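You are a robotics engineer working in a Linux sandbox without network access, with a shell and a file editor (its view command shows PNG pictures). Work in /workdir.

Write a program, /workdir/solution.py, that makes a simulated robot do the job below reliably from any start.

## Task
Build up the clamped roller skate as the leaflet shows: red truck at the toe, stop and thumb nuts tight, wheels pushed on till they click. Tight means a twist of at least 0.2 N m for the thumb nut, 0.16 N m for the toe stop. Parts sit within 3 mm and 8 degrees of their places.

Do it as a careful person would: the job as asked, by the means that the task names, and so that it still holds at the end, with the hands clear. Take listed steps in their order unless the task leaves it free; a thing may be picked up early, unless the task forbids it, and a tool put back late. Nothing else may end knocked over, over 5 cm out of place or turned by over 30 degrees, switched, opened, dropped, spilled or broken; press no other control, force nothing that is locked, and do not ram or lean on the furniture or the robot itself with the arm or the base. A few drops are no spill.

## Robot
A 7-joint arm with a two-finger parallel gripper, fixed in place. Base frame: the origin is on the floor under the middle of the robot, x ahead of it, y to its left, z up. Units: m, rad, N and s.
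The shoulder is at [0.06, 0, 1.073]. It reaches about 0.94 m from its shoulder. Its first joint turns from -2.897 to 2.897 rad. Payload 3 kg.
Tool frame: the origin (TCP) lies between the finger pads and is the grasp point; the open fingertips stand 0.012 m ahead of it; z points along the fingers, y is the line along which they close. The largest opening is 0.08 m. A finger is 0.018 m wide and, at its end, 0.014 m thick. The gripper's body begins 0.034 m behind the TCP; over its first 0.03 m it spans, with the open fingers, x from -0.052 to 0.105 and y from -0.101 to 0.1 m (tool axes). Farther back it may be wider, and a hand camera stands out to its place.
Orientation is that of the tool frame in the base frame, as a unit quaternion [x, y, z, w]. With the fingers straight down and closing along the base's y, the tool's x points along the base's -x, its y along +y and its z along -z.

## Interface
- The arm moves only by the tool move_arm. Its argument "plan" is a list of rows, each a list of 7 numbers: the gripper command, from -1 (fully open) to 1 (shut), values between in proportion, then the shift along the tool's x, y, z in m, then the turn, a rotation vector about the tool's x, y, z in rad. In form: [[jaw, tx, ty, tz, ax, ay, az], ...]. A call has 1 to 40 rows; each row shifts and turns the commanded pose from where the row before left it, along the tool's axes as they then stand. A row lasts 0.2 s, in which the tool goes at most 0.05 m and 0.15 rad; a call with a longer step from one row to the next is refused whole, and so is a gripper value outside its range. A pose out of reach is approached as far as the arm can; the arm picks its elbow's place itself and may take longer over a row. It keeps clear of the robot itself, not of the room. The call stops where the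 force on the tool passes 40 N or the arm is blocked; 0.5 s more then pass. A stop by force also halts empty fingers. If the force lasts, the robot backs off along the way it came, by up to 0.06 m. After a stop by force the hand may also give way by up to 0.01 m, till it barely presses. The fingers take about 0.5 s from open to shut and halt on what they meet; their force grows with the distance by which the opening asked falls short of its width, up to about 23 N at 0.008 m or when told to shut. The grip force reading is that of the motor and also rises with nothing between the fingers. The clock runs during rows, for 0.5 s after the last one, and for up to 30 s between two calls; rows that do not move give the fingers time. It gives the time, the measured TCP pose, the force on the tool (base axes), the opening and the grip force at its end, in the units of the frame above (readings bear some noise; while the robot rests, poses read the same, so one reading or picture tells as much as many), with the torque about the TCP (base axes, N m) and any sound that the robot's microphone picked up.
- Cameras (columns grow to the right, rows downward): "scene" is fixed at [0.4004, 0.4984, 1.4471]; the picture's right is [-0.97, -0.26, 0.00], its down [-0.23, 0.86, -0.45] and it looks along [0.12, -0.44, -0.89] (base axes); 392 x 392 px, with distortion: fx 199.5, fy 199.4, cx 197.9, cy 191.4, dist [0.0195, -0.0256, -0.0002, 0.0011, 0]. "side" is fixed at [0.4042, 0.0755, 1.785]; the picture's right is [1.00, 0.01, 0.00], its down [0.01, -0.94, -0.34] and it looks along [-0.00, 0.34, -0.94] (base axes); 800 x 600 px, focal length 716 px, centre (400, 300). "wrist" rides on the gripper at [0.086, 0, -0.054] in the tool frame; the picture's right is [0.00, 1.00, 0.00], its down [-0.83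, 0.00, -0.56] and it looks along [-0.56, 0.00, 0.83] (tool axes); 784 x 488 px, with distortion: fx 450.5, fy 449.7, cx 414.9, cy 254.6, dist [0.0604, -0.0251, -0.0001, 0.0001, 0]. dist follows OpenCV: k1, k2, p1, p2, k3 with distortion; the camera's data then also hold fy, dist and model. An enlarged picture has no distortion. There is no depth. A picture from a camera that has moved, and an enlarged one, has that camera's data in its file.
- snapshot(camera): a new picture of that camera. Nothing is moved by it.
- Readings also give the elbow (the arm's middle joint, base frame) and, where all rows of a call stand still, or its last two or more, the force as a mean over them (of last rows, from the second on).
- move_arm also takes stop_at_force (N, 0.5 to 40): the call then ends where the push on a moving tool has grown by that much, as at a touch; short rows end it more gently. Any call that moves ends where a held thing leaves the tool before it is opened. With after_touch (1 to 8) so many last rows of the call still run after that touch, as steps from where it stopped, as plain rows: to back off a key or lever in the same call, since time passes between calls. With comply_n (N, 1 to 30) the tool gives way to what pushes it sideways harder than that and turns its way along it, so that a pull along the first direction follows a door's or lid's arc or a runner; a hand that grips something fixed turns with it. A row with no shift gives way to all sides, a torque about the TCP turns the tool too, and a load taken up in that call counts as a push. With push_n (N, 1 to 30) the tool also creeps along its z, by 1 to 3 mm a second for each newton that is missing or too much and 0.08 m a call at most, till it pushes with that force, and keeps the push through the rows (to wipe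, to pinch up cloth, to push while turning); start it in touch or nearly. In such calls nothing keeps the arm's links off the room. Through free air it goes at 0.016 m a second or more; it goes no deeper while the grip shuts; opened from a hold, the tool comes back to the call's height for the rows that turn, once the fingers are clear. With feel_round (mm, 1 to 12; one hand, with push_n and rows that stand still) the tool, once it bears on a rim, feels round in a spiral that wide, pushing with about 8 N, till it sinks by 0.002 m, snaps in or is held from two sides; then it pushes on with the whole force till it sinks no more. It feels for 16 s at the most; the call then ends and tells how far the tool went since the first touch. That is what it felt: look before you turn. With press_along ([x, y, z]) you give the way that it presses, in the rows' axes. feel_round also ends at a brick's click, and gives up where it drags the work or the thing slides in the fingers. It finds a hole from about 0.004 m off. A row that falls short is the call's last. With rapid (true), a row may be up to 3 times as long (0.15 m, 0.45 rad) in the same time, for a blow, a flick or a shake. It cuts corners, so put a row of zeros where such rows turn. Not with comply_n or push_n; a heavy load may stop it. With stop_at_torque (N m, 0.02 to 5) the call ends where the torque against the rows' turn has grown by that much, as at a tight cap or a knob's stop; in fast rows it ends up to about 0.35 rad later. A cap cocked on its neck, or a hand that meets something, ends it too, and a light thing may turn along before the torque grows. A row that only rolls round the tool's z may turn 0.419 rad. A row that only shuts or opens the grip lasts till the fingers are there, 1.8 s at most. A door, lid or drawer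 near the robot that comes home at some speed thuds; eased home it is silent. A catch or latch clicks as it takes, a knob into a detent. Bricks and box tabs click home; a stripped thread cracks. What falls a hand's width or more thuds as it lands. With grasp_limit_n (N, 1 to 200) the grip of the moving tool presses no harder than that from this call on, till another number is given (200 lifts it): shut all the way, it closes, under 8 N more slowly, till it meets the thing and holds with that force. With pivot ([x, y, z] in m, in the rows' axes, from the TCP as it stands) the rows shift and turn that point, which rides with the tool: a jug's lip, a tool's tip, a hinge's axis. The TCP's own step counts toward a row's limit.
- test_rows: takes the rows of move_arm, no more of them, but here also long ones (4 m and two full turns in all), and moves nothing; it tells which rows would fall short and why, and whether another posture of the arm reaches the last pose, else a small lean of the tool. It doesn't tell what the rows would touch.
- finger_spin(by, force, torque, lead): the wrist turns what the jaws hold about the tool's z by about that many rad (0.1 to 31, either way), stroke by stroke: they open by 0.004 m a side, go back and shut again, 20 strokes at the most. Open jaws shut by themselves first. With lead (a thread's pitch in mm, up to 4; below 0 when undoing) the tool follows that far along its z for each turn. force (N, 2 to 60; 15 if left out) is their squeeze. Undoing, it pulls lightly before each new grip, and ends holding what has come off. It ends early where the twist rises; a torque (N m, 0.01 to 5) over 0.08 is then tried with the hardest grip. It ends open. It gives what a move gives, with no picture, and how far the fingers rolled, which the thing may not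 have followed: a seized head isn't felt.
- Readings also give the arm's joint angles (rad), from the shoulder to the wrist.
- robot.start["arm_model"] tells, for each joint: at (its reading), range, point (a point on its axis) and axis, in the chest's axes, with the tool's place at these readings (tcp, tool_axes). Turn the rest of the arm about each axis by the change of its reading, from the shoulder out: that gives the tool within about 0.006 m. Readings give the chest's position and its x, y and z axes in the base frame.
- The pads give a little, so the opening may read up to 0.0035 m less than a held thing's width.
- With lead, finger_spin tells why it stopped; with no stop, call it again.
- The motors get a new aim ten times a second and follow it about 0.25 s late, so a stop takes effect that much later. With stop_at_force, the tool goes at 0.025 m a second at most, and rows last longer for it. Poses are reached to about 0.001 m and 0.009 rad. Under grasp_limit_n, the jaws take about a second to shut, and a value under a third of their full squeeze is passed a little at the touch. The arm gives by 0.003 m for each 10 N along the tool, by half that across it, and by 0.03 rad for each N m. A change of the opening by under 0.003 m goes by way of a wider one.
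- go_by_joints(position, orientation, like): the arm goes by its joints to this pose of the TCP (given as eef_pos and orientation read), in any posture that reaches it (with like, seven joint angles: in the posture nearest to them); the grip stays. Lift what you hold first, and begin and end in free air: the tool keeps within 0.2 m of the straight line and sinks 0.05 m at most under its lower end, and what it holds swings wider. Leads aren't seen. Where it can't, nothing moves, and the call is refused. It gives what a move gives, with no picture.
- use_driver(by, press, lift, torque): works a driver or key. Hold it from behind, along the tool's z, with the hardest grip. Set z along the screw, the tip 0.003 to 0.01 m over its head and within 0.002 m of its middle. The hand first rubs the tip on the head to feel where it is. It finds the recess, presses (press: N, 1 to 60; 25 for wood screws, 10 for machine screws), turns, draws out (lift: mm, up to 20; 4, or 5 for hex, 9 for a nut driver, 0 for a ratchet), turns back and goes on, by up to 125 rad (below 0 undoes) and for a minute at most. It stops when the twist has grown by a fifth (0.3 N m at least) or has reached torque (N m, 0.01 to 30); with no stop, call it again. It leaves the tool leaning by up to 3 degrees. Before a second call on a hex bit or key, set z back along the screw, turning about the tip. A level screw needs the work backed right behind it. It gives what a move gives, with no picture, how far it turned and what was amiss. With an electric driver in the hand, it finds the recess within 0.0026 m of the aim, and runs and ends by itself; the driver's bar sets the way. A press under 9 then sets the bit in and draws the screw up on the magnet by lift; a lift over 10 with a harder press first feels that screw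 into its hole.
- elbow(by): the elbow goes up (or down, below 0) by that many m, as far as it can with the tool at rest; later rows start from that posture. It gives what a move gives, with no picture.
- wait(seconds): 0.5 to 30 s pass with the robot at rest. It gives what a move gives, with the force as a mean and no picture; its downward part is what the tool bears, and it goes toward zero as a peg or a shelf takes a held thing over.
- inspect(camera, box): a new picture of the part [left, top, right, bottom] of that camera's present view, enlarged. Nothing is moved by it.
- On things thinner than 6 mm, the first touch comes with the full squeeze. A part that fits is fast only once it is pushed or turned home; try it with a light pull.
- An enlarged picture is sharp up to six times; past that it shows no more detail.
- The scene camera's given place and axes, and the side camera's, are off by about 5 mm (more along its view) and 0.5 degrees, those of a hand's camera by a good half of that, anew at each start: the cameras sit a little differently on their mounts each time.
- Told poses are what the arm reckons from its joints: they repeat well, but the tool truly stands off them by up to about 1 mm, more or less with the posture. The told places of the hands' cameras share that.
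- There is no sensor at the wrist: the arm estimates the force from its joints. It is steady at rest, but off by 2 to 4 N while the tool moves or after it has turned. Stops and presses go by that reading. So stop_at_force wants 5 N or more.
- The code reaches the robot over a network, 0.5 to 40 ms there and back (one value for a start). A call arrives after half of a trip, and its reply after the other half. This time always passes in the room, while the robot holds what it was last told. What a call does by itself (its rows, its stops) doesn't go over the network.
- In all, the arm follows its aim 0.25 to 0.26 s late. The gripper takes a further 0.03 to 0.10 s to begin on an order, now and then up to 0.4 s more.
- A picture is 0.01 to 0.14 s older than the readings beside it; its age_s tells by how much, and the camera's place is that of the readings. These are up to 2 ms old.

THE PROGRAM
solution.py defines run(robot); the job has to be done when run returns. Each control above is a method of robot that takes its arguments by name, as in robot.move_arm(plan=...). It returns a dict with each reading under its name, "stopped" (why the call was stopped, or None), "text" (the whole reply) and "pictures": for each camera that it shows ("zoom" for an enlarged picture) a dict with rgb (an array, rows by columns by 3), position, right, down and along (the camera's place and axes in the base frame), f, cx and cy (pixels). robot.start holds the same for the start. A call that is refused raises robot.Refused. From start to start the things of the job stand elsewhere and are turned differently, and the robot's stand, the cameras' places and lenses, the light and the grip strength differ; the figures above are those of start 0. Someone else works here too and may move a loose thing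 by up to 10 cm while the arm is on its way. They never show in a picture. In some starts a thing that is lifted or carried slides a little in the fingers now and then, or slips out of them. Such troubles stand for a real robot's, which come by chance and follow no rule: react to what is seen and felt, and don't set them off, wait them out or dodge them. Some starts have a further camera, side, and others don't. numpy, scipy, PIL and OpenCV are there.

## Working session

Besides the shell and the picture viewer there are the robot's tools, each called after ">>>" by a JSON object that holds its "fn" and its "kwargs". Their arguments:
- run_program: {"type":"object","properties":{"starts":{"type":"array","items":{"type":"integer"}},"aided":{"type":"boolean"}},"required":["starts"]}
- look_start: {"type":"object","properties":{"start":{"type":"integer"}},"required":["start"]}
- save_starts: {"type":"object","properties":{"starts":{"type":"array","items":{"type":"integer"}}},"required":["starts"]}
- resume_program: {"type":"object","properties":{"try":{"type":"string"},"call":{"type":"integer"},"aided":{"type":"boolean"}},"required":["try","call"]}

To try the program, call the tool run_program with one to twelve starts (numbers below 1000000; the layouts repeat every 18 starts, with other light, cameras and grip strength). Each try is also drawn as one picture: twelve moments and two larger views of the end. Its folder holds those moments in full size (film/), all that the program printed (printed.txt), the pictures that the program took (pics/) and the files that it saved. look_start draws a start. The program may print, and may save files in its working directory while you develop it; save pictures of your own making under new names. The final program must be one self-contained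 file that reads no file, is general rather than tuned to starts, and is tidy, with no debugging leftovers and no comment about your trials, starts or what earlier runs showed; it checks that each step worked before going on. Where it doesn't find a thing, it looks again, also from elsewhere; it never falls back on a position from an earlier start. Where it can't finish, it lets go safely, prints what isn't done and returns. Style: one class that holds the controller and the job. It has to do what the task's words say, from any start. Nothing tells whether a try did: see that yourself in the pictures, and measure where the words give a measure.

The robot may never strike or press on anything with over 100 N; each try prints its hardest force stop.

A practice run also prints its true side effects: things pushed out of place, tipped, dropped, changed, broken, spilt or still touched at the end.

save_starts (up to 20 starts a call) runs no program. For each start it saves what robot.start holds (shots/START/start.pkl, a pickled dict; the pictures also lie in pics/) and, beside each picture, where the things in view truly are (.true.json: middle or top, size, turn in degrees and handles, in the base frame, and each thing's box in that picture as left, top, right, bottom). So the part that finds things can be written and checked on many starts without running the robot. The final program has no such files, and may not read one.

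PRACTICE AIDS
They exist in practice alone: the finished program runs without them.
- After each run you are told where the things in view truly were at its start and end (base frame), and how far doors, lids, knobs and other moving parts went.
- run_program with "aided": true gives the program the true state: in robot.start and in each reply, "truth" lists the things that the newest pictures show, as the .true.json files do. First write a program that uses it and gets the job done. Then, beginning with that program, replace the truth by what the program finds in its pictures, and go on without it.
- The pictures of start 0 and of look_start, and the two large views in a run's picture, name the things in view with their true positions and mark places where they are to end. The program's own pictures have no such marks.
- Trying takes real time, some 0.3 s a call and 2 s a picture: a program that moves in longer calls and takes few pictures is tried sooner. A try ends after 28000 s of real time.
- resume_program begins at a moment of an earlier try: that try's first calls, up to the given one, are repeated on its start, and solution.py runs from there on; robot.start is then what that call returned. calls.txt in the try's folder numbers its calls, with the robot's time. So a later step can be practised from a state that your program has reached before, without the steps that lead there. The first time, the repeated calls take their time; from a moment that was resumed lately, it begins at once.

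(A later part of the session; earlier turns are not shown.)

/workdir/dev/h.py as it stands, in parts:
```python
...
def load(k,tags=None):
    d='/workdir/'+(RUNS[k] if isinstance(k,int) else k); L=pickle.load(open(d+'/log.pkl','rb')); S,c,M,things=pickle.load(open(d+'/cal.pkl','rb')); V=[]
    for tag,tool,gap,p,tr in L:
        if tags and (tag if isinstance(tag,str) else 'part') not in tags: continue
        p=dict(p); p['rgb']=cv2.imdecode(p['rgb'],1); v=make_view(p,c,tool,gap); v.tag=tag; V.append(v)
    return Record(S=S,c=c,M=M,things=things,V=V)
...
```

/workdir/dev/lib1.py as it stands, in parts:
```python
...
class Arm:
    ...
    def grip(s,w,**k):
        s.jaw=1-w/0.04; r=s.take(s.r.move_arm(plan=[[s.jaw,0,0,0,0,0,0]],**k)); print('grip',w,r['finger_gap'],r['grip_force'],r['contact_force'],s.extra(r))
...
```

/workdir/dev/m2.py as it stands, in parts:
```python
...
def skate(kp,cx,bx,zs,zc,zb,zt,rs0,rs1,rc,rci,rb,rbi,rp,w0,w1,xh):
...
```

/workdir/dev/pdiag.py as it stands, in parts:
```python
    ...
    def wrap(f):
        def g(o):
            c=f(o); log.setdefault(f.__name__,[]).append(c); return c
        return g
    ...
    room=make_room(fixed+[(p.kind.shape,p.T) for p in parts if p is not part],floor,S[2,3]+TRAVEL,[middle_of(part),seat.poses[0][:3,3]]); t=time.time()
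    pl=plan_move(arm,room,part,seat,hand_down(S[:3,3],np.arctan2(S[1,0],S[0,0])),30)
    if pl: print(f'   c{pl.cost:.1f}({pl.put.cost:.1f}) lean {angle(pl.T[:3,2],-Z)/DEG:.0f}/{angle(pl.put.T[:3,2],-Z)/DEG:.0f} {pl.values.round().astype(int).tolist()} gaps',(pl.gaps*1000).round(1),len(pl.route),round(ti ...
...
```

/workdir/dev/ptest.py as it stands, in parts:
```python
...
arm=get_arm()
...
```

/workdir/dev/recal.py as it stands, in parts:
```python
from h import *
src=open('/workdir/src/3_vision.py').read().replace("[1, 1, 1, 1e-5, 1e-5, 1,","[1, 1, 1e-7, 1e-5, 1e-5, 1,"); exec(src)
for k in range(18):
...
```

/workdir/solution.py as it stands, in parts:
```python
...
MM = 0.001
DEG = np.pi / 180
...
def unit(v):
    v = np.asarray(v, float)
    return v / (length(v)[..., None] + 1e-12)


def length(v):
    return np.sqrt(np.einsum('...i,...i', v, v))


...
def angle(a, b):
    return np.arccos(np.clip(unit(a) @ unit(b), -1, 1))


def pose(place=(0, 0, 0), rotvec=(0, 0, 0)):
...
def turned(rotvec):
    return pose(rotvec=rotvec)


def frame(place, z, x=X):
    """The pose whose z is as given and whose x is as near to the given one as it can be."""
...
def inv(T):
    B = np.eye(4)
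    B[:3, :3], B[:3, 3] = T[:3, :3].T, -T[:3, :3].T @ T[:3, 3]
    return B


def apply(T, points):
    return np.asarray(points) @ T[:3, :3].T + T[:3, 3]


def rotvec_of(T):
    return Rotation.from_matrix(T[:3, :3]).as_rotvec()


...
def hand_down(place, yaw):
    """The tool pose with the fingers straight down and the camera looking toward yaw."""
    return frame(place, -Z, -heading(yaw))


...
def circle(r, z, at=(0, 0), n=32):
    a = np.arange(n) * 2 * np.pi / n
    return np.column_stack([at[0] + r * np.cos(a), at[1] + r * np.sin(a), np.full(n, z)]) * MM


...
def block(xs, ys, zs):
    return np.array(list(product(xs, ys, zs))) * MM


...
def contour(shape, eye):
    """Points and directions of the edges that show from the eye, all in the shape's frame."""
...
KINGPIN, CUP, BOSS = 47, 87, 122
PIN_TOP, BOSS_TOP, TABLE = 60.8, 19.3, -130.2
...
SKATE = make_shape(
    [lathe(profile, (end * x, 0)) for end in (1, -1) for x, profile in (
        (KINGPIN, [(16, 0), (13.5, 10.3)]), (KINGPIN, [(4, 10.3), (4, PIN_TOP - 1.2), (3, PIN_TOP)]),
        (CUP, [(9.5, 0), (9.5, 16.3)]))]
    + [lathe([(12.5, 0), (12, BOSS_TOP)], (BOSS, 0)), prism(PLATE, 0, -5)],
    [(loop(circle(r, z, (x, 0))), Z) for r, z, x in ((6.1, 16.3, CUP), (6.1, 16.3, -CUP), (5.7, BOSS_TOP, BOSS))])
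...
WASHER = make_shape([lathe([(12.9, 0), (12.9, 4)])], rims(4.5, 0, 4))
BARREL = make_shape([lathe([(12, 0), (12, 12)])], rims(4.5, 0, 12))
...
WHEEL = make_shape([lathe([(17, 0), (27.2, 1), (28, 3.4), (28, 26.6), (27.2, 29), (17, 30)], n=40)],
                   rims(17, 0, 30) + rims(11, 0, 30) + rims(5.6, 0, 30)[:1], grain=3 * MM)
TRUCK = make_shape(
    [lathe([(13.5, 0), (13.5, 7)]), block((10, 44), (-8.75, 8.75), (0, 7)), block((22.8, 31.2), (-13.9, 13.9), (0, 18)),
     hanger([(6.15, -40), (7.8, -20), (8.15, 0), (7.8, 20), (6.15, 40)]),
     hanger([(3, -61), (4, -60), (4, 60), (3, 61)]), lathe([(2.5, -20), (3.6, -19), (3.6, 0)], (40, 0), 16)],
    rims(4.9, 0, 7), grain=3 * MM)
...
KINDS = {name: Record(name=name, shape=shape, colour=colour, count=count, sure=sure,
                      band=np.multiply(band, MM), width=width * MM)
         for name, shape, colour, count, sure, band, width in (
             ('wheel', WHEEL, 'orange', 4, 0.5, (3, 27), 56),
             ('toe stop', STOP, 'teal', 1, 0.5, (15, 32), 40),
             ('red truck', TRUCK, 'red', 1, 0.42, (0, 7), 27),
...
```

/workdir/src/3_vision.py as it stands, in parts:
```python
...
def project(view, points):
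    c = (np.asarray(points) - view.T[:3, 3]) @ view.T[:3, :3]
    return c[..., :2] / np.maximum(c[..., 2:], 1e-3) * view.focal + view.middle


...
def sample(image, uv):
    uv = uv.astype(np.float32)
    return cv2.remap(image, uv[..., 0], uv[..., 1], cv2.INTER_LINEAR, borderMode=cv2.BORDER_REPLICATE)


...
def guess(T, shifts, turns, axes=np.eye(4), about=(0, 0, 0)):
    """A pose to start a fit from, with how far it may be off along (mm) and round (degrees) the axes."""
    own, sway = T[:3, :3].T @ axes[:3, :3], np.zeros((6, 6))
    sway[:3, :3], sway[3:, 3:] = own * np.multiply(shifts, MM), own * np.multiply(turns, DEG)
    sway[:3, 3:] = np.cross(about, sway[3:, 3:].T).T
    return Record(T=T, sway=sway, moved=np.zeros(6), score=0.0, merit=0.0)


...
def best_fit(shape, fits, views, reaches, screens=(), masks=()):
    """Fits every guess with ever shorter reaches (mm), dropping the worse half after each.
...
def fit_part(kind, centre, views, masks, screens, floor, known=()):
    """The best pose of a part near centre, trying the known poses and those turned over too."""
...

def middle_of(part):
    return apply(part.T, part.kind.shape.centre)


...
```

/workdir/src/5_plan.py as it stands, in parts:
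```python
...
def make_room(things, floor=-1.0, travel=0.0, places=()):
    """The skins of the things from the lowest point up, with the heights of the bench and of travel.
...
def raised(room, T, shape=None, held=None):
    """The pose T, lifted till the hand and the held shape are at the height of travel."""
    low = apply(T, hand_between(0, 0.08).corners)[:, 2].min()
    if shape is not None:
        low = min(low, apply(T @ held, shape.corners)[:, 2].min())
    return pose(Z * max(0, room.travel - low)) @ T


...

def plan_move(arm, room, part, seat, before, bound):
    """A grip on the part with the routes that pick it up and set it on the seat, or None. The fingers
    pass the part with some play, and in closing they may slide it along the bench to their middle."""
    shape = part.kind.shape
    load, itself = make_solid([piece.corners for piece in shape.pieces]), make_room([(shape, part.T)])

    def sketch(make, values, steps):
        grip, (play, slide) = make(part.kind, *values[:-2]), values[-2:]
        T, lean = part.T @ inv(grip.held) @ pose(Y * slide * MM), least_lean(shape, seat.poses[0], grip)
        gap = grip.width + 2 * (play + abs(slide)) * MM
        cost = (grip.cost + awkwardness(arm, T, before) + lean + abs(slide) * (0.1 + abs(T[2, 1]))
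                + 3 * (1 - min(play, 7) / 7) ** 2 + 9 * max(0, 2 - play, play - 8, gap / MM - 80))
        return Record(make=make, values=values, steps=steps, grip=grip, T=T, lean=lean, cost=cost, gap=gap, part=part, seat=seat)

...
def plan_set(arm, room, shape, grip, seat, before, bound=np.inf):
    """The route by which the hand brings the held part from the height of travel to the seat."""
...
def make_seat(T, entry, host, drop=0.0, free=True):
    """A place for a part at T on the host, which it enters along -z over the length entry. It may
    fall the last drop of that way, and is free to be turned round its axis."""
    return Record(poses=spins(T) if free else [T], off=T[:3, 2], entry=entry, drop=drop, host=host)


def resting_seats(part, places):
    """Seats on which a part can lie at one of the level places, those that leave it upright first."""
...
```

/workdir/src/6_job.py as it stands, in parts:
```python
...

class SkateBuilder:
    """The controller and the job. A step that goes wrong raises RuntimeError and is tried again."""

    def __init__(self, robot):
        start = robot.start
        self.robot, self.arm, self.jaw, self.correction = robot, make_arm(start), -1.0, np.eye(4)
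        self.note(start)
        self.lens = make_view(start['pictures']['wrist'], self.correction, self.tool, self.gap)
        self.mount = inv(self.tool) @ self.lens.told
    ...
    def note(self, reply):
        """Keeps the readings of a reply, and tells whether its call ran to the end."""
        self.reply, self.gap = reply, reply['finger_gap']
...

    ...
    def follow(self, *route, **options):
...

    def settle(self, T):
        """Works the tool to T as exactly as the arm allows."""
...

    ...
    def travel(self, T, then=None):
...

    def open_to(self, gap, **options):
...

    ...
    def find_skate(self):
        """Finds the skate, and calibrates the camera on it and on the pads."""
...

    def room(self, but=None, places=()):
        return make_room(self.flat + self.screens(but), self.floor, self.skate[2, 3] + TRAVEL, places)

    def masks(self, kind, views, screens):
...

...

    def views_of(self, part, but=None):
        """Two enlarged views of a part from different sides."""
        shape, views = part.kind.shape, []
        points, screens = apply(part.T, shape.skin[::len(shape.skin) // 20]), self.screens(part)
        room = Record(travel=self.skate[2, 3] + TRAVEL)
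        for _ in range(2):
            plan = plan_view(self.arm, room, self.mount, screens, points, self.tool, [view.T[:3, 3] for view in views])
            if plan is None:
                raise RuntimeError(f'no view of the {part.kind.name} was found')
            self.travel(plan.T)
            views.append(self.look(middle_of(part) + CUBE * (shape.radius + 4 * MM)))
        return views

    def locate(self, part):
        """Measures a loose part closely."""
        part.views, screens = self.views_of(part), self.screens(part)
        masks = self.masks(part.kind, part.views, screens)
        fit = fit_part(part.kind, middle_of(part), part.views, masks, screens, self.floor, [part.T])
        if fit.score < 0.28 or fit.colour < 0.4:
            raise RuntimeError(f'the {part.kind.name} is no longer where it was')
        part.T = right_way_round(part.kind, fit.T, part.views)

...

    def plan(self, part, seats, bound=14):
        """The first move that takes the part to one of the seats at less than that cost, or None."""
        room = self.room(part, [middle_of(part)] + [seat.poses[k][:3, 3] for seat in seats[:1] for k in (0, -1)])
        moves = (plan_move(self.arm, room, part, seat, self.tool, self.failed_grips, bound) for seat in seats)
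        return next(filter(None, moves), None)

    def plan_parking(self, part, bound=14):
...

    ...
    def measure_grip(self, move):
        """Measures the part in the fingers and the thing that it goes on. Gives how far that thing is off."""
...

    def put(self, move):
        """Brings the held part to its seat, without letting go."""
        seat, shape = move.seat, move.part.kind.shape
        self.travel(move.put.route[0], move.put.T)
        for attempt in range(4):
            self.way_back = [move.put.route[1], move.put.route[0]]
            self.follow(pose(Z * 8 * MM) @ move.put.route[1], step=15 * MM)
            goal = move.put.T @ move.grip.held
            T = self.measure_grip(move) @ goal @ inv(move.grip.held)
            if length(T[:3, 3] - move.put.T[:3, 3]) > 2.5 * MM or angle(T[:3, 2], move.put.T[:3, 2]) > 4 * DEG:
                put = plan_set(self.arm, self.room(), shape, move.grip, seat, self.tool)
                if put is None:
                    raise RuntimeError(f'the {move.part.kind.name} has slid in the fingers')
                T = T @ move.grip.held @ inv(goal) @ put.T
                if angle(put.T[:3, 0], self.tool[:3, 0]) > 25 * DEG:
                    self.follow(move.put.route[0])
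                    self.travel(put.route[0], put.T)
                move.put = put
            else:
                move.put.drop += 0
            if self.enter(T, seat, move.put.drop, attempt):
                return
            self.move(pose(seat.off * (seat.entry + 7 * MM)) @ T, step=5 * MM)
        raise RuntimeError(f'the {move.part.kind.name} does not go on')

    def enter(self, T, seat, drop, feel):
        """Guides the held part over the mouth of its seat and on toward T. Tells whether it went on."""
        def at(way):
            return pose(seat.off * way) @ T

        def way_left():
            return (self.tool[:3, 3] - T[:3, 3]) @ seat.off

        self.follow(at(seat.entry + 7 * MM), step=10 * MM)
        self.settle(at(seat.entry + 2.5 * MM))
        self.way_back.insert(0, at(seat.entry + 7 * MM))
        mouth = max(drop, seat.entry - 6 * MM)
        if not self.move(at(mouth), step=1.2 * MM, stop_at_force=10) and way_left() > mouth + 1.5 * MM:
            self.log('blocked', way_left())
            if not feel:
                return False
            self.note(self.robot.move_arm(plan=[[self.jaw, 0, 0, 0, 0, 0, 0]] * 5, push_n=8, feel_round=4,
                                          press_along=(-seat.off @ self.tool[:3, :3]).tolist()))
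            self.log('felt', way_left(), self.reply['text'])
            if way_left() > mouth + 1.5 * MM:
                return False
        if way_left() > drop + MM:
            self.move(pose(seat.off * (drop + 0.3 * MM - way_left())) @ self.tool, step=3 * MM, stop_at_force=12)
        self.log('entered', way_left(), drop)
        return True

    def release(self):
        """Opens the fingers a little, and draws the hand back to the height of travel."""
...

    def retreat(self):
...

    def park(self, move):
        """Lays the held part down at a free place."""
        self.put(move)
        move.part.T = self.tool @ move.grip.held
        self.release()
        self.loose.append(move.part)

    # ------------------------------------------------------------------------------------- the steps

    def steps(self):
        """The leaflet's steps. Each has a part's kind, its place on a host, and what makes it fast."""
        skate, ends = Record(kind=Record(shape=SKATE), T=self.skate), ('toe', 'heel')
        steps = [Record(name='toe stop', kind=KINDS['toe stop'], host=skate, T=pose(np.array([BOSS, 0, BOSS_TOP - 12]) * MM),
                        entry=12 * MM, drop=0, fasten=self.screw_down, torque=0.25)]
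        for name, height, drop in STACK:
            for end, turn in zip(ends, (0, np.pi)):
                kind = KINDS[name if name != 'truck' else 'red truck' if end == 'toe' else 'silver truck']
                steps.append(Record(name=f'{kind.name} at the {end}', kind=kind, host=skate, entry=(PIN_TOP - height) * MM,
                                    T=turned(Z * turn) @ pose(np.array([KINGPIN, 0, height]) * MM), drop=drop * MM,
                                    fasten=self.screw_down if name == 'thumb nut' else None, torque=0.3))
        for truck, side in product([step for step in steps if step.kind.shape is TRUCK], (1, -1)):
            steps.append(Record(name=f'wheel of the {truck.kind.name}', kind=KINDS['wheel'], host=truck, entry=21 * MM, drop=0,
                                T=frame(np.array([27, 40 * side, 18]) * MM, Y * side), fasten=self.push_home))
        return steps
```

```bash
cd /workdir; python3 - <<'E'
s=open('src/6_job.py').read()
a=s.index("    def put(self"); b=s.index("    def enter(")
s=s[:a]+'''    def put(self, move):
        """Brings the held part to its seat, without letting go."""
        put, tries = move.put, 0
        for _ in range(6):
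            if not self.way_back:
                self.travel(put.route[0], put.T)
            self.way_back = put.route[:1]
            self.follow(pose(Z * 8 * MM) @ put.route[1], step=15 * MM)
            goal = put.T @ move.grip.held
            error = self.measure_grip(move)
            T = goal @ inv(move.grip.held)
            if length(T[:3, 3] - put.T[:3, 3]) > 2.5 * MM or angle(T[:3, 2], put.T[:3, 2]) > 5 * DEG:
                self.retreat()
                put = plan_set(self.arm, self.room(), move.part.kind.shape, move.grip, move.seat, self.tool)
                if put is None:
                    raise RuntimeError(f'the {move.part.kind.name} has slid in the fingers')
            elif self.enter(error @ T, move.seat, put.drop, tries):
                move.part.T = error @ goal
                return
            else:
                self.follow(self.way_back[0], step=5 * MM)
                tries += 1
        raise RuntimeError(f'the {move.part.kind.name} does not go on')

'''+s[b:]
a=s.index("    def park(self")
s=s[:a]+'''    def park(self, move):
        """Lays the held part down at a free place."""
        self.put(move)
        self.release()
        self.loose.append(move.part)

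    def fetch(self, kind, seat):
        """Picks up a part of that kind in a grip that suits the seat, and returns the move.
        A part that cannot go there directly is laid down elsewhere first."""
        for _ in range(4):
            parts = sorted(of_kind(self.loose, kind), key=lambda part: length(middle_of(part) - self.skate[:3, 3]))
            if not parts:
                raise RuntimeError(f'no {kind.name} was found')
            self.locate(parts[0])
            move = self.best_move(parts[0], seat)
            if move is None:
                raise RuntimeError(f'no grip on the {kind.name} was found')
            self.pick(move)
            if move.seat is seat:
                return move
            self.park(move)
        raise RuntimeError(f'the {kind.name} cannot be brought to its place')

    def best_move(self, part, seat, later=()):
        """The move to the seat, as it will be once the later parts are fitted, or a much easier one to a free place."""
        move = self.plan(part, [seat], later=later)
        if move and move.cost < 3.5:
            return move
        return self.plan_parking(part, move.cost - 1.5 if move else 14) or move

    # ------------------------------------------------------------------------------------- the steps

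    def tidy(self, steps):
        """Moves parts away from the skate that would be out of reach once others are fitted."""
        for part in list(self.loose):
            if abs(apply(inv(self.skate), middle_of(part))[1]) < 0.13 and part.kind.shape is not WHEEL:
                last = max(k for k, step in enumerate(steps) if step.kind is part.kind)
                later = [(step.kind.shape, self.skate @ step.T) for step in steps[:last]]
                seat = self.seat_of(steps[last])
                move = self.best_move(part, seat, later)
                if move and move.seat is not seat:
                    self.locate(part)
                    move = self.plan_parking(part)
                    if move:
                        self.pick(move)
                        self.park(move)

    def seat_of(self, step):
        host = step.host.part if step.host else Record(kind=Record(shape=SKATE), T=self.skate)
        return make_seat(host.T @ step.T @ pose(Z * step.thread), step.entry - step.thread, host, step.drop,
                         step.kind.shape is not TRUCK)

    def install(self, step):
        if step.part is None:
            if step.host:
                self.check(step.host)
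            move = self.fetch(step.kind, self.seat_of(step))
            self.put(move)
            if step.kind.shape is WHEEL:
                self.push_home(move.seat.off)
            step.part = move.part
            self.fitted.append(step.part)
            self.release()
        if step.thread:
            self.screw_down(step)
        self.check(step)

    def push_home(self, off):
        """Pushes the held wheel along its axle till it clicks, and tries it with a light pull."""
        for force in (15, 25, 35):
            self.move(pose(-off * 10 * MM) @ self.tool, step=1.5 * MM, stop_at_force=force)
            self.log('push', force, self.reply['text'])
            start = self.tool
            free = self.move(pose(off * 5 * MM) @ start, step=1 * MM, stop_at_force=8)
            self.log('pull', (self.tool - start)[:3, 3] @ off, self.reply['text'])
            if not free:
                return
        raise RuntimeError('the wheel does not click home')

    def screw_down(self, step):
        """Turns a part that stands on its thread until it is tight."""
        step.part.T = self.skate @ step.T
        place = apply(step.part.T, Z * (step.kind.band[1] + MM))
        toward = place - self.arm.shoulder
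        end = hand_down(place, np.arctan2(toward[1], toward[0]) + 45 * DEG)
        self.way_back = [raised(self.room(), end)]
        self.travel(self.way_back[0], end)
        self.open_to(step.kind.width + 16 * MM)
        self.follow(pose(Z * (step.thread + 20 * MM)) @ end, step=15 * MM)
        self.follow(pose(Z * step.thread) @ end, step=4 * MM, stop_at_force=14)
        for n in range(5):
            self.settle(frame(place + Z * max(step.thread - 3 * n * MM, 2.5 * MM), -Z, self.tool[:3, 0]))
            self.note(self.robot.finger_spin(by=15, force=15, torque=step.torque, lead=1.25))
            self.log('spin', self.reply['text'])
            if 'torque' in (self.reply['stopped'] or ''):
                break
        self.way_back = [raised(self.room(), self.tool)]
        self.open_to(step.kind.width + 16 * MM)
        self.retreat()
        if 'torque' not in (self.reply['stopped'] or '') and n == 4:
            raise RuntimeError(f'the {step.kind.name} does not get tight')

    def check(self, step):
        """Measures a fitted part, and makes sure that it sits in its place."""
        part, goal = step.part, (step.host.part.T if step.host else self.skate) @ step.T
        views, screens = self.views_of(part), self.screens(part)
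        fits = [guess(goal @ pose(Z * way), (0.7, 0.7, 2), 2) for way in np.arange(0, step.entry + 3 * MM, 3 * MM)]
        fit = best_fit(part.kind.shape, fits, views, [2.5, 2, 1.5, 1, 1], screens)
        self.log('check', views, part.kind.shape, fit, inv(goal) @ fit.T)
        if fit.score > 0.25:
            part.T = fit.T

    def recover(self):
        """Gets the hand free and empty, and looks the bench over again."""
        move = self.held
        if move and abs(self.gap - move.grip.width) < 5 * MM:
            self.retreat()
            places = [apply(board, place) for board in self.boards for place in block([-42], (-40, 0, 40), [0])]
            for move.seat in resting_seats(move.part, places):
                move.put = plan_set(self.arm, self.room(), move.part.kind.shape, move.grip, move.seat, self.tool)
                if move.put:
                    self.park(move)
                    break
        self.release()
        self.survey()

    def build(self):
        steps = leaflet_steps()
        self.find_skate()
        self.survey()
        self.tidy(steps)
        for step in steps:
            for _ in range(4):
                try:
                    self.install(step)
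                    break
                except RuntimeError as trouble:
                    print(f'{step.name}: {trouble}')
                    self.recover()
            else:
                return


def run(robot):
    SkateBuilder(robot).build()
'''
s=s.replace('''    def plan(self, part, seats, bound=14):
        """The first move that takes the part to one of the seats at less than that cost, or None."""
        room = self.room(part, [middle_of(part)] + [seat.poses[k][:3, 3] for seat in seats[:1] for k in (0, -1)])
''','''    def plan(self, part, seats, bound=14, later=()):
        """The first move that takes the part to one of the seats at less than that cost, or None."""
        room = self.room(part, [middle_of(part), seats[0].poses[0][:3, 3], seats[0].poses[-1][:3, 3]], later)
''')
s=s.replace('''    def room(self, but=None, places=()):
        return make_room(self.flat + self.screens(but), self.floor''','''    def room(self, but=None, places=(), later=()):
        return make_room([*self.flat, *self.screens(but), *later], self.floor''')
s=s.replace("def views_of(self, part, but=None):","def views_of(self, part):")
s=s.replace("        part.views, screens = self.views_of(part), self.screens(part)\n        masks = self.masks(part.kind, part.views, screens)\n        fit = fit_part(part.kind, middle_of(part), part.views, masks, screens, self.floor, [part.T])\n","        views, screens = self.views_of(part), self.screens(part)\n        fit = fit_part(part.kind, middle_of(part), views, self.masks(part.kind, views, screens), screens, self.floor, [part.T])\n        self.log('locate', views, part.kind.shape, fit, inv(part.T) @ fit.T)\n")
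s=s.replace("fit.T, part.views)","fit.T, views)")
s=s.replace('''class SkateBuilder:''','''# Where the hand stands over the skate to look the bench over (m, and its yaw in degrees).
OUTLOOKS = [(-0.15, 0, 0.2, 0), (-0.16, -0.15, 0.18, 0), (-0.16, 0.15, 0.18, 0), (0, -0.13, 0.15, 90),
            (0.04, 0.09, 0.2, 90), (0, 0.13, 0.15, -90), (0.04, -0.09, 0.2, -90)]
CUBE = np.array(list(product((-1, 1), repeat=3)))


def leaflet_steps():
    """The steps in their order. A part ends at T on its host, the skate or an earlier step's part. It goes
    on over the length entry, of which the last drop may be a fall and the last thread is screwed."""
    def step(name, kind, T, entry, host=None, drop=0, thread=0, torque=0):
        return Record(name=name, kind=KINDS[kind], T=T, entry=entry * MM, host=host, drop=drop * MM,
                      thread=thread * MM, torque=torque, part=None)

    steps = [step('toe stop', 'toe stop', pose(np.array([BOSS, 0, BOSS_TOP - 12]) * MM), 12, thread=9, torque=0.25)]
    for kinds, height, how in ((['washer'] * 2, 10.3, dict(drop=35)), (['blue cushion'] * 2, 14.3, dict(drop=30)),
                               (['red truck', 'silver truck'], 26.3, {}), (['yellow cushion'] * 2, 33.3, dict(drop=12)),
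                               (['washer'] * 2, 45.3, dict(drop=5)), (['thumb nut'] * 2, 49.3, dict(thread=8.5, torque=0.3))):
        for kind, end, turn in zip(kinds, ('toe', 'heel'), (0, np.pi)):
            T = turned(Z * turn) @ pose(np.array([KINGPIN, 0, height]) * MM)
            steps.append(step(f'{kind} at the {end}', kind, T, PIN_TOP - height, **how))
    for truck, side in product([truck for truck in steps if truck.kind.shape is TRUCK], (1, -1)):
        T = frame(np.array([27, 40 * side, 18]) * MM, Y * side)
        steps.append(step(f'wheel on the {truck.kind.name}', 'wheel', T, 21, truck))
    return steps


def of_kind(parts, kind):
    return [part for part in parts if part.kind is kind]


class SkateBuilder:''')
open('src/6_job.py','w').write(s)

s=open('src/5_plan.py').read()
s=s.replace("def plan_move(arm, room, part, seat, before, bound):","def plan_move(arm, room, part, seat, before, shunned, bound):")
s=s.replace("9 * max(0, 2 - play, play - 8, gap / MM - 80))","9 * max(0, 2 - play, play - 8, gap / MM - 80)\n                + sum(2 * max(0, 1 - np.linalg.norm((T - other) * [1, 1, 1, 30])) for other in shunned))")
open('src/5_plan.py','w').write(s)
for f in ('dev/ptest.py','dev/pdiag.py'):
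    s=open(f).read(); s=s.replace(",H,14",",H,[],14").replace(",s,H,",",s,H,[],").replace("S[0,0])),30)","S[0,0])),[],30)"); open(f,'w').write(s)

s=open('src/3_vision.py').read()
s=s.replace('''def middle_of(part):''','''def right_way_round(kind, T, views):
    """Of the two poses of a part whose ends are shaped alike, the one with z up or toward a wheel's dark cap."""
    vote = T[2, 2] if kind.shape is WASHER or kind.shape is BARREL else 0
    for view, (z, sign) in product(views, ((0, -1), (30, 1)) * (kind.shape is WHEEL)):
        facing = unit(apply(inv(T), view.T[:3, 3]) - Z * z * MM)[2] * sign
        hub, rim = (np.median(sample(view.rgb, project(view, apply(T, circle(r, z)))[None])) for r in (8.5, 14))
        vote += max(0, facing - 0.2) * sign * (0.45 - hub / (rim + 1))
    return T if vote >= 0 else T @ pose(Z * kind.band.sum(), Y * np.pi)


def middle_of(part):''')
open('src/3_vision.py','w').write(s)
E
grep -n "survey" runs/012_start1810/solution.py | head -3 | cut -c1-400
cat > dev/wrap.py <<'E'

# ---- dev wrapper
import pickle, os, time, json
cv2.setNumThreads(1); np.set_printoptions(suppress=True,linewidth=200,precision=1)
OPT=json.load(open('/workdir/dev/opt.json'))
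def _draw(v,shape,T,img):
    sh=Record(**{**vars(shape),'grain':.0012}); P,_=contour(sh,apply(inv(T),v.T[:3,3]))
    for u in project(v,apply(T,P)):
        if abs(u).max()<5000: cv2.circle(img,(int(u[0]*16),int(u[1]*16)),20,(0,255,0),-1,cv2.LINE_AA,4)
    return img
class Count:
    def __init__(s,r): s.r=r; s.n=0; s.start=r.start; s.Refused=r.Refused; s.t=0
    def __getattr__(s,k):
        def f(**a):
            s.n+=1; r=getattr(s.r,k)(**a); s.t=r.get('time_s',s.t)
            if r.get('stopped') or r.get('sound'): LOG.write(f"    #{s.n} {k} stopped={r.get('stopped')} sound={r.get('sound')} F={np.array(r['contact_force'])}\n")
            return r
        return f
LOG=open('log.txt','w',buffering=1)
SH={id(v):k for k,v in list(globals().items()) if isinstance(v,Record) and hasattr(v,'pieces')}
class P_(pickle.Pickler):
    def persistent_id(s,o):
        if isinstance(o,Record):
            if id(o) in SH: return SH[id(o)]
            for k,v in KINDS.items():
                if v is o: return 'K'+k
class U_(pickle.Unpickler):
    def persistent_load(s,k): return KINDS[k[1:]] if k[1:] in KINDS else globals()[k]
class Dev(SkateBuilder):
    k=0
    def log(s,tag,*a):
        if a and isinstance(a[0],(list,Record)):
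            V,shape,fit,D=a; V=V if isinstance(V,list) else [V]; s.k+=1
            im=np.hstack([cv2.resize(_draw(v,shape,fit.T,v.rgb.copy()),(588,366),interpolation=cv2.INTER_AREA) for v in V])
            cv2.imwrite(f'{s.k:03d}_{tag}.jpg',im[...,::-1])
            P_(open(f'{s.k:03d}_{tag}.pkl','wb')).dump(dict(V=[Record(**{**vars(v),'blurs':{},'rgb':cv2.imencode('.jpg',v.rgb,[1,95])[1]}) for v in V],shape=shape,T=fit.T,D=D,screens=s.screens(),S=s.skate,gains=s.gains))
            r=rotvec_of(D)/DEG
            LOG.write(f"  {s.k:03d} {tag} {SH[id(shape)]} s{fit.score:.2f} c{getattr(fit,'colour',0):.2f} d{(apply(D,shape.centre*(tag=='locate'))-shape.centre*(tag=='locate'))*1000} r{r if tag!='locate' else round(angle(D[:3,2],Z)/DEG)}\n")
        else: LOG.write(f"  {tag} "+' '.join(f'{x*1000:.1f}' if isinstance(x,float) else str(x).replace('\n',' | ')[:OPT.get('text',400)] for x in a)+'\n')
    def survey(s):
        super().survey(); LOG.write(f"  survey {len(s.loose)}+{len(s.fitted)} "+' '.join(f"{p.kind.name[:4]}{(apply(inv(s.skate),middle_of(p))*1000).round().astype(int).tolist()}{p.score:.1f}" for p in s.loose)+'\n')
    def pick(s,m):
        LOG.write(f"  pick {m.part.kind.name} at {(apply(inv(s.skate),middle_of(m.part))*1000).round()} t{angle(m.part.T[:3,2],Z)/DEG:.0f} {'park ' if m.seat.host is None else ''}c{m.cost:.1f} lean {angle(m.T[:3,2],-Z)/DEG:.0f}/{angle(m.put.T[:3,2],-Z)/DEG:.0f} {m.values.round().astype(int).tolist()}\n")
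        super().pick(m); LOG.write(f"  gap {s.gap*1000:.1f} of {m.grip.width*1000:.1f}\n")
    def recover(s,*a):
        import sys; LOG.write(f"!! #{s.robot.n} {sys.exc_info()[1]}\n"); return super().recover(*a)
    def install(s,step):
        LOG.write(f"== {step.name} call {s.robot.n} t={s.robot.t:.0f} cpu={time.process_time():.0f}\n")
        P_(open(f'state{s.robot.n}.pkl','wb')).dump({k:v for k,v in vars(s).items() if k not in('robot','reply','lens')}|{'steps':STEPS})
        if OPT.get('stop') and step.name.startswith(OPT['stop']): raise SystemExit
        return super().install(step)
STEPS=leaflet_steps(); leaflet_steps=lambda: STEPS
def run(robot):
    global STEPS
    R=Count(robot)
    if OPT.get('resume'):
        d,n=OPT['resume']; st=U_(open(f'/workdir/runs/{d}/state{n}.pkl','rb')).load(); J=Dev.__new__(Dev); STEPS=st.pop('steps'); vars(J).update(st); J.robot=R; R.n=n
        J.note(robot.start); p=pickle.load(open('/workdir/runs/'+d+'/lens.pkl','rb')); J.lens=p
        J.find_skate=J.tidy=lambda *a:None; first=[1]; J.survey=lambda: first.pop() if first else Dev.survey(J)
        done=[st_ for st_ in STEPS if st_.part is not None]; ins=J.install; J.install=lambda step: None if any(step is x for x in done) else ins(step)
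    else: J=Dev(R)
    pickle.dump(Record(**{**vars(J.lens),'screens':[]}),open('lens.pkl','wb'))
    try: J.build()
    except SystemExit: pass
    LOG.write(f"end call {R.n} t={R.t:.0f} cpu={time.process_time():.0f}\n")
E
cat > mk.sh <<'E'
#!/bin/bash
cd /workdir; echo "${1:-{\}}" > dev/opt.json; cat src/[1-6]*.py dev/wrap.py > solution.py; python3 -m py_compile solution.py; cat dev/opt.json
E
chmod +x mk.sh; ./mk.sh; python3 -c "import pyflakes" 
```

```text
458:            V.append(self.look('survey'))
{}Traceback (most recent call last):
  File "<string>", line 1, in <module>
    import pyflakes
ModuleNotFoundError: No module named 'pyflakes'
```

```bash
cd /workdir; sed -n 452,459p runs/012_start1810/solution.py | cut -c1-300; sed -i 's/echo "${1:-{\\}}"/echo "${1:-{\\}}" | sed "s,\\\\\\\\,,"/' mk.sh; ./mk.sh
```

```text
            print([round(float(h[0]),2) for h in hits[:3]],round(f.score,2))
            if f.score>.4: break
        S=f.T; yaw=np.arctan2(S[1,0],S[0,0]); V=[]; C=[]
        for x,y,z,a in ((-.15,0,.2,0),(-.16,-.15,.18,0),(0.0,-.13,.15,90),(0.04,.09,.2,90),(-.16,.15,.18,0),(0.0,.13,.15,-90),(0.04,-.09,.2,-90)):
            for k in (1,.8,.6,.4):
                if self.hop(hand_down(apply(S,[x,y,z]),yaw+a*DEG*k)): break
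            V.append(self.look('survey'))
            if y==0 or x==0: C.append(self.look('skate',apply(S,SKATE.corners)))
{}
```

>>> {"fn": "run_program", "kwargs": {"starts": [13,5]}}

```text
start 13: the program ran to its end; ended at 325 s after 180 calls; force stops 0; side effects: none; picture: runs/016_start13/film.png
truly, at the start (base frame, m): cushion washer middle [0.331, 0.555, 0.76], turned -40.0 degrees; blue barrel cushion middle [0.217, 0.563, 0.754], turned 174.0 degrees; silver skate truck middle [0.338, 0.649, 0.771], turned -40.0 degrees; yellow cone cushion middle [0.106, 0.623, 0.746], turned 33.0 degrees; cushion washer middle [0.289, 0.59, 0.76], turned -40.0 degrees; cushion washer middle [0.491, 0.323, 0.76], turned -45.0 degrees; blue barrel cushion middle [0.673, 0.302, 0.752], turned 19.0 degrees; red skate truck middle [0.625, 0.398, 0.757], turned 90.0 degrees; yellow cone cushion middle [0.508, 0.369, 0.754], turned 12.0 degrees; cushion washer middle [0.53, 0.284, 0.76], turned -45.0 degrees; thumb nut middle [0.187, 0.598, 0.756], turned 127.0 degrees; skate wheel middle [0.164, 0.504, 0.776], turned 50.0 degrees; skate wheel middle [0.226, 0.453, 0.776], turned 50.0 degrees; thumb nut middle [0.578, 0.175, 0.748], turned 61.0 degrees; skate wheel middle [0.398, 0.208, 0.776], turned 45.0 degrees; skate wheel middle [0.455, 0.152, 0.776], turned 45.0 degrees
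truly, at the end (base frame, m): cushion washer middle [0.331, 0.555, 0.76], turned -40.0 degrees; blue barrel cushion middle [0.217, 0.563, 0.754], turned 174.0 degrees; silver skate truck middle [0.337, 0.65, 0.771], turned -41.0 degrees; yellow cone cushion middle [0.106, 0.623, 0.746], turned 33.0 degrees; cushion washer middle [0.289, 0.59, 0.76], turned -40.0 degrees; cushion washer middle [0.491, 0.323, 0.76], turned -45.0 degrees; blue barrel cushion middle [0.673, 0.302, 0.752], turned 19.0 degrees; red skate truck middle [0.625, 0.398, 0.757], turned 90.0 degrees; yellow cone cushion middle [0.508, 0.369, 0.754], turned 12.0 degrees; cushion washer middle [0.53, 0.284, 0.76], turned -45.0 degrees; thumb nut middle [0.187, 0.598, 0.756], turned 127.0 degrees; skate wheel middle [0.164, 0.504, 0.776], turned 50.0 degrees; skate wheel middle [0.226, 0.453, 0.776], turned 50.0 degrees; thumb nut middle [0.578, 0.175, 0.748], turned 61.0 degrees; skate wheel middle [0.398, 0.208, 0.776], turned 45.0 degrees; skate wheel middle [0.455, 0.152, 0.776], turned 45.0 degrees
toe stop: the toe stop is no longer where it was
toe stop: the toe stop does not get tight
toe stop: the toe stop does not get tight
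toe stop: the toe stop does not get tight

start 5: the program ran to its end; ended at 1889 s after 866 calls; force stops 1, the hardest at 40 N; side effects: none; picture: runs/016_start5/film.png
truly, at the start (base frame, m): cushion washer middle [0.391, 0.531, 0.76], turned -41.0 degrees; blue barrel cushion middle [0.169, 0.421, 0.746], turned -64.0 degrees; silver skate truck middle [0.515, 0.529, 0.757], turned -157.0 degrees; yellow cone cushion middle [0.334, 0.282, 0.746], turned -160.0 degrees; cushion washer middle [0.349, 0.567, 0.76], turned -41.0 degrees; cushion washer middle [0.606, 0.297, 0.76], turned -44.0 degrees; blue barrel cushion middle [0.632, 0.35, 0.754], turned -34.0 degrees; red skate truck middle [0.698, 0.314, 0.771], turned -44.0 degrees; yellow cone cushion middle [0.658, 0.383, 0.754], turned 97.0 degrees; cushion washer middle [0.646, 0.259, 0.76], turned -44.0 degrees; thumb nut middle [0.291, 0.555, 0.756], turned 126.0 degrees; skate wheel middle [0.223, 0.482, 0.776], turned 49.0 degrees; skate wheel middle [0.284, 0.43, 0.776], turned 49.0 degrees; thumb nut middle [0.641, 0.086, 0.748], turned -78.0 degrees; skate wheel middle [0.516, 0.181, 0.776], turned 46.0 degrees; skate wheel middle [0.574, 0.126, 0.776], turned 46.0 degrees
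truly, at the end (base frame, m): blue barrel cushion middle [0.456, 0.345, 0.89], turned -58.0 degrees; silver skate truck middle [0.444, 0.333, 0.9], turned 134.0 degrees; yellow cone cushion middle [0.456, 0.345, 0.909], turned -145.0 degrees; cushion washer middle [0.456, 0.345, 0.918], turned -35.0 degrees; cushion washer middle [0.522, 0.411, 0.882], turned -49.0 degrees; blue barrel cushion middle [0.521, 0.412, 0.89], turned -37.0 degrees; red skate truck middle [0.533, 0.424, 0.9], turned -45.0 degrees; yellow cone cushion middle [0.521, 0.412, 0.909], turned 105.0 degrees; cushion washer middle [0.521, 0.411, 0.918], turned -87.0 degrees; thumb nut middle [0.522, 0.412, 0.928], turned 110.0 degrees; skate wheel middle [0.398, 0.366, 0.914], turned -137.0 degrees; skate wheel middle [0.58, 0.392, 0.914], turned -135.0 degrees; thumb nut middle [0.455, 0.345, 0.928], turned -88.0 degrees; skate wheel middle [0.501, 0.47, 0.914], turned -141.0 degrees; skate wheel middle [0.474, 0.286, 0.914], turned 43.0 degrees; toe stop middle [0.575, 0.465, 0.894], turned 179.0 degrees
washer at the toe: stopped in row 12: the held thing left the tool; the commanded pose is now the measured one
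yellow cushion at the heel: the yellow cushion is no longer where it was
wheel on the red truck: the wheel does not click home
wheel on the red truck: the wheel does not click home
wheel on the silver truck: the wheel does not click home
```

```bash
cd /workdir; cut -c1-250 runs/016_start13/log.txt | head -24; echo; grep -v "^  spin\|^  pu" runs/016_start5/log.txt | cut -c1-170 | head -120
```

```text
  survey 17+0 whee[-90, 219, -94]0.8 whee[-134, -237, -93]0.8 whee[-134, -156, -93]0.7 whee[-83, 139, -93]0.7 toe [39, -274, -105]0.6 red [160, -183, -112]0.6 blue[-11, 224, -115]0.8 blue[126, -284, -117]0.6 yell[57, -121, -115]0.8 yell[-47, 344, -12
== toe stop call 28 t=36 cpu=25
  001 locate STOP s0.40 c0.89 d[1.  0.9 0.9] r2
  pick toe stop at [  38. -275. -104.] t7 c0.0 lean 7/0 [181, 0, 0, 0, 8, 0]
  002 pregrasp STOP s0.10 c0.00 d[-0.2  0.4 -0.1] r[0. 0. 0.]
!! #36 the toe stop is no longer where it was
  survey 17+0 whee[-90, 219, -94]0.8 whee[-83, 139, -93]0.8 whee[-134, -156, -93]0.7 whee[-134, -236, -93]0.7 toe [45, -234, -117]0.7 red [161, -183, -113]0.6 blue[-11, 224, -115]0.8 blue[126, -284, -117]0.6 yell[-47, 343, -123]0.8 yell[57, -121, -11
== toe stop call 52 t=95 cpu=32
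  003 locate STOP s0.48 c0.86 d[-1.1  1.3 -0.2] r12
  pick toe stop at [  45. -236. -117.] t9 c0.2 lean 4/6 [0, 6, 4, 0, 7, 0]
  004 pregrasp STOP s0.50 c0.00 d[-1.   1.1 -0.5] r[0. 0. 0.]
  gap 38.4 of 40.0
  005 inhand STOP s0.34 c0.00 d[ 1.1 -0.1 -0.9] r[ 0.1 -1.7  0.2]
  006 host SKATE s0.61 c0.00 d[ 0.1 -0.2 -0. ] r[0.1 0.  0. ]
  entered 0.1 0.0
    #79 finger_spin stopped=the jaws are shut, and hold nothing sound=None F=[-2.4  0.7  1.3]
  spin time_s: 148.3 | eef_pos: [0.4689, 0.5, 0.9191] | orientation: [0.741, -0.672, -0.001, 0.001] | contact_force: [-2.4, 0.7, 1.3] | mean force: [-2.4, 0.66, 1.33] | moment: [-0.18, -0.03, -0.14] | finger_gap: 0.0 | grip_force: 0.6 | joint angles:
    #83 finger_spin stopped=the jaws are shut, and hold nothing sound=None F=[0.  2.2 0.5]
  spin time_s: 154.6 | eef_pos: [0.4683, 0.4997, 0.9162] | orientation: [0.741, -0.672, 0.002, 0.001] | contact_force: [0.0, 2.2, 0.5] | mean force: [0.05, 2.26, 0.48] | moment: [-0.09, -0.06, -0.03] | finger_gap: 0.0 | grip_force: 5.1 | joint angles
    #87 finger_spin stopped=the jaws are shut, and hold nothing sound=None F=[-0.4  1.5  0.2]
  spin time_s: 161.4 | eef_pos: [0.4694, 0.4998, 0.9135] | orientation: [0.741, -0.672, 0.003, 0.001] | contact_force: [-0.4, 1.5, 0.2] | mean force: [-0.33, 1.45, 0.27] | moment: [-0.23, -0.14, -0.19] | finger_gap: 0.0 | grip_force: 1.0 | joint angl
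    #91 finger_spin stopped=the jaws are shut, and hold nothing sound=None F=[-0.5  1.4 -0.1]
  spin time_s: 168.1 | eef_pos: [0.469, 0.4996, 0.9127] | orientation: [0.741, -0.672, 0.001, 0.001] | contact_force: [-0.5, 1.4, -0.1] | mean force: [-0.42, 1.46, 0.12] | moment: [-0.08, -0.26, -0.13] | finger_gap: 0.0 | grip_force: 20.6 | joint ang
    #92 finger_spin stopped=the jaws are shut, and hold nothing sound=None F=[-0.4  1.4  0.2]

  survey 17+0 whee[-114, 262, -95]0.8 whee[-119, -239, -95]0.8 whee[-121, -158, -94]0.7 whee[-108, 182, -94]0.7 toe [14, -328, -115]0.6 red [101, -194, -99]0.6 blue[-196,
== toe stop call 28 t=36 cpu=26
  001 locate STOP s0.43 c0.88 d[0.5 1.1 3. ] r4
  pick toe stop at [  13. -328. -111.] t7 c0.0 lean 7/0 [45, 0, 0, 0, 7, 0]
  002 pregrasp STOP s0.48 c0.00 d[-1.1  1.1 -1.2] r[0. 0. 0.]
  gap 38.2 of 40.0
  003 inhand STOP s0.28 c0.00 d[ 2.9 -2.8  1.1] r[-4.4 -5.2  0.1]
  004 host SKATE s0.55 c0.00 d[-0.4  0.5  0.4] r[ 0.  -0.1 -0. ]
  005 inhand STOP s0.36 c0.00 d[ 0.9 -0.7  0.1] r[-2.  -2.3  0.2]
  006 host SKATE s0.55 c0.00 d[-0.3  0.6  0.3] r[-0.  -0.1  0. ]
  entered 1.1 0.0
    #66 finger_spin stopped=the twist at the wrist rose to the torque asked for sound=None F=[ 0.2  2.7 -2.9]
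  007 check STOP s0.36 c0.00 d[-0.2  0.2  1.3] r[ 0.   0.  -0.3]
== washer at the toe call 72 t=241 cpu=29
  008 locate WASHER s0.84 c0.81 d[-0.   0.1 -0.2] r1
  pick washer at [  25. -140. -109.] t0 c1.0 lean 15/15 [304, 15, 4, 0, 7, 0]
  009 pregrasp WASHER s0.78 c0.00 d[-0.4  1.3  0.5] r[0. 0. 0.]
    #87 move_arm stopped=stopped in row 12: the held thing left the tool; the commanded pose is now the measured one sound=None F=[ 0.2 -0.9 -1.8]
!! #87 stopped in row 12: the held thing left the tool; the commanded pose is now the measured one
    #89 move_arm stopped=stopped in row 33: the force on the tool passed its limit at 40 N (the readings are from after the stop); the commanded pose is now the measured 
  survey 16+1 whee[-114, 262, -95]0.8 whee[-119, -239, -94]0.8 whee[-121, -159, -93]0.7 whee[-108, 182, -94]0.7 red [102, -194, -99]0.6 blue[-196, 257, -125]0.8 blue[81, 
== washer at the toe call 104 t=298 cpu=36
  010 locate WASHER s0.86 c0.81 d[-0.3  0.1  0.2] r1
  pick washer at [  24. -141. -109.] t0 c1.0 lean 15/15 [331, 15, 2, -1, 8, 0]
  011 pregrasp WASHER s0.80 c0.00 d[-1.2  0.3  0.6] r[0. 0. 0.]
  gap 23.6 of 25.8
  012 inhand WASHER s0.54 c0.00 d[-0.8 -0.1  0.1] r[-1.1 -0.4 -0.1]
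  013 host SKATE s0.61 c0.00 d[-1.   0.7  0.4] r[ 0.1 -0.1  0. ]
  entered 12.4 12.1
  014 check WASHER s0.63 c0.00 d[-0.1 -0.3  1.5] r[ 0.1 -0.6 -0.1]
== washer at the heel call 133 t=349 cpu=39
  015 locate WASHER s0.82 c0.81 d[-0.4 -0.1  0.3] r178
  pick washer at [  39.  177. -109.] t0 c0.6 lean 0/0 [15, 0, 0, 0, 7, 0]
  016 pregrasp WASHER s0.79 c0.00 d[-0.5  1.1  0.4] r[0. 0. 0.]
  gap 24.2 of 25.8
  017 inhand WASHER s0.52 c0.00 d[-0.3  0.7  0.3] r[1.2 0.2 0. ]
  018 host SKATE s0.56 c0.00 d[-0.1  0.7  0.1] r[ 0.1  0.1 -0.1]
  entered 15.5 15.0
  019 check WASHER s0.57 c0.00 d[ 0.5 -0.4  1.2] r[0.3 0.  0.1]
== blue cushion at the toe call 164 t=398 cpu=41
  020 locate BARREL s0.82 c0.88 d[ 0.1 -0.1  0. ] r3
  pick blue cushion at [  81. -121. -116.] t0 c1.0 lean 9/9 [224, 9, 7, -1, 7, 0]
  021 pregrasp BARREL s0.78 c0.00 d[-0.4 -0.6  0.1] r[0. 0. 0.]
  gap 22.8 of 24.0
  022 inhand BARREL s0.77 c0.00 d[-0.4 -0.2  1.1] r[-0.2 -0.1 -0.1]
  023 host SKATE s0.64 c0.00 d[-0.5  0.3  0.3] r[ 0.1 -0.1  0.1]
  entered 2.3 1.0
  024 check BARREL s0.88 c0.00 d[-0.3  0.3  1. ] r[-0.  -0.3 -0.1]
== blue cushion at the heel call 195 t=451 cpu=45
  025 locate BARREL s0.53 c0.80 d[-0.1 -0.7  0.2] r2
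  pick blue cushion at [-197.  256. -125.] t1 c0.8 lean 1/0 [120, 0, 6, 0, 7, 0]
  026 pregrasp BARREL s0.82 c0.00 d[-0.9 -0.4  0.7] r[0. 0. 0.]
  gap 23.0 of 24.0
  027 inhand BARREL s0.77 c0.00 d[0.5 1.3 0.4] r[ 1.4 -0.6  0. ]
  028 host SKATE s0.75 c0.00 d[-0.9 -0.3 -0.1] r[ 0.1 -0.1  0. ]
  entered 1.8 1.0
  029 check BARREL s0.82 c0.00 d[0.1 0.1 1.7] r[ 0.7  0.3 -0.2]
== red truck at the toe call 226 t=500 cpu=48
  030 locate TRUCK s0.56 c0.81 d[-0.2 -0.4  0.3] r1
  pick red truck at [ 101. -194.  -99.] t0 c0.6 lean 10/10 [-90, 0, 7, -20, -10, 7, 0]
  031 pregrasp TRUCK s0.51 c0.00 d[ 0.4 -0.2 -0.2] r[0. 0. 0.]
  gap 15.6 of 15.9
  032 inhand TRUCK s0.50 c0.00 d[-0.2 -0.6  0.3] r[-2.3  0.4  0.5]
  033 host SKATE s0.58 c0.00 d[ 0.2 -0.3  0.9] r[-0.  -0.1 -0.1]
  entered 0.2 0.0
  034 check TRUCK s0.39 c0.00 d[0.5 0.1 1.7] r[-0.1  1.5  0. ]
== silver truck at the heel call 257 t=551 cpu=52
  035 locate TRUCK s0.66 c0.86 d[ 0.   0.1 -0.1] r0
  pick silver truck at [ 126.   88. -113.] t30 c3.0 lean 37/8 [90, 2, 7, 20, -8, 7, 0]
  036 pregrasp TRUCK s0.57 c0.00 d[0.3 0.2 0.3] r[0. 0. 0.]
  gap 15.6 of 15.9
  037 inhand TRUCK s0.62 c0.00 d[ 0.  -0.5 -0.6] r[-0.9  0.4 -0.4]
  038 host SKATE s0.63 c0.00 d[-0.  -0.2  0.6] r[-0.2 -0.1 -0. ]
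  entered 0.5 0.0
  039 check TRUCK s0.28 c0.00 d[ 1.  -0.1  2.1] r[-0.5 -2.5 -0.2]
== yellow cushion at the toe call 288 t=607 cpu=57
  040 locate CONE s0.93 c0.94 d[-0.5  0.1 -0.2] r2
  pick yellow cushion at [ 122. -117. -116.] t0 c1.2 lean 10/10 [111, 10, 8, 0, 6, 0]
  041 pregrasp CONE s0.86 c0.00 d[-0.9 -0.4  0.4] r[0. 0. 0.]
  gap 21.3 of 24.0
  042 inhand CONE s0.83 c0.00 d[0.  0.6 0.9] r[ 0.4  0.4 -0. ]
  043 host SKATE s0.70 c0.00 d[-0.7  0.   0.5] r[0.1 0.1 0. ]
  entered 1.6 1.6
  044 check CONE s0.58 c0.00 d[-0.9  0.4  2.2] r[0.4 3.6 0. ]
== yellow cushion at the heel call 316 t=661 cpu=61
  045 locate CONE s0.94 c0.94 d[ 0.1 -0.1 -1.4] r1
  pick yellow cushion at [-177.   41. -125.] t0 c1.2 lean 4/4 [79, 4, 9, 0, 7, 0]
  046 pregrasp CONE s0.07 c0.00 d[ 0.9 -2.5  0.3] r[0. 0. 0.]
!! #324 the yellow cushion is no longer where it was
  survey 9+8 whee[-114, 262, -95]0.8 whee[-121, -240, -95]0.7 whee[-109, 182, -94]0.7 whee[-123, -159, -94]0.7 yell[-162, -38, -124]0.7 thum[-100, -316, -123]0.7 thum[-15
== yellow cushion at the heel call 341 t=704 cpu=67
  047 locate CONE s0.77 c0.92 d[0.2 0.  1.1] r1
  pick yellow cushion at [-162.  -38. -123.] t0 c1.6 lean 13/13 [272, -13, 8, 0, 8, 1]
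  048 pregrasp CONE s0.91 c0.00 d[-0.4 -0.  -0.3] r[0. 0. 0.]
  gap 21.0 of 24.0
  049 inhand CONE s0.74 c0.00 d[-0.3 -0.1  0.1] r[ 0.1 -1.1 -0.1]
  050 host SKATE s0.59 c0.00 d[-0.8 -0.1  0. ] r[0.  0.1 0. ]
  entered 2.2 2.4
  051 check CONE s0.77 c0.00 d[ 0.2 -0.2  2. ] r[-0.7  3.3  0.1]
== washer at the toe call 369 t=761 cpu=71
  052 locate WASHER s0.86 c0.81 d[-0.1  0.7  0.9] r2
  pick washer at [  26. -196. -110.] t0 c0.2 lean 0/0 [346, 0, 0, 0, 8, 0]
  053 pregrasp WASHER s0.78 c0.00 d[ 0.3 -0.8  0.2] r[0. 0. 0.]
  gap 23.4 of 25.8
  054 inhand WASHER s0.64 c0.00 d[-0.6 -0.6  1.1] r[-0.6  0.2  0. ]
  055 host SKATE s0.61 c0.00 d[-0.2 -0.1  0.3] r[-0.  0. -0.]
  entered 3.3 2.5
  056 check WASHER s0.61 c0.00 d[-0.7 -0.2  2.3] r[-0.   2.2  0.2]
== washer at the heel call 400 t=815 cpu=74
  057 locate WASHER s0.87 c0.81 d[ 0.3 -0.8  0.5] r2
  pick washer at [  35.  232. -110.] t0 c0.2 lean 0/0 [300, 0, 0, 0, 7, 0]
  058 pregrasp WASHER s0.81 c0.00 d[-0.9 -0.9  0.5] r[0. 0. 0.]
  gap 24.1 of 25.8
  059 inhand WASHER s0.71 c0.00 d[-0.6 -1.2  0.9] r[-0.5  0.  -0.1]
  060 host SKATE s0.59 c0.00 d[-1.   0.1 -0.1] r[ 0.1 -0.1 -0. ]
  entered 1.7 1.0
  061 check WASHER s0.73 c0.00 d[0.3 0.2 2.4] r[-0.   3.  -0.1]
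== thumb nut at the toe call 431 t=861 cpu=77
  062 locate NUT s0.59 c0.79 d[-1.3 -0.1  1.6] r1
  pick thumb nut at [ -14.  264. -114.] t1 c0.1 lean 1/0 [121, 0, 4, 0, 7, 0]
```

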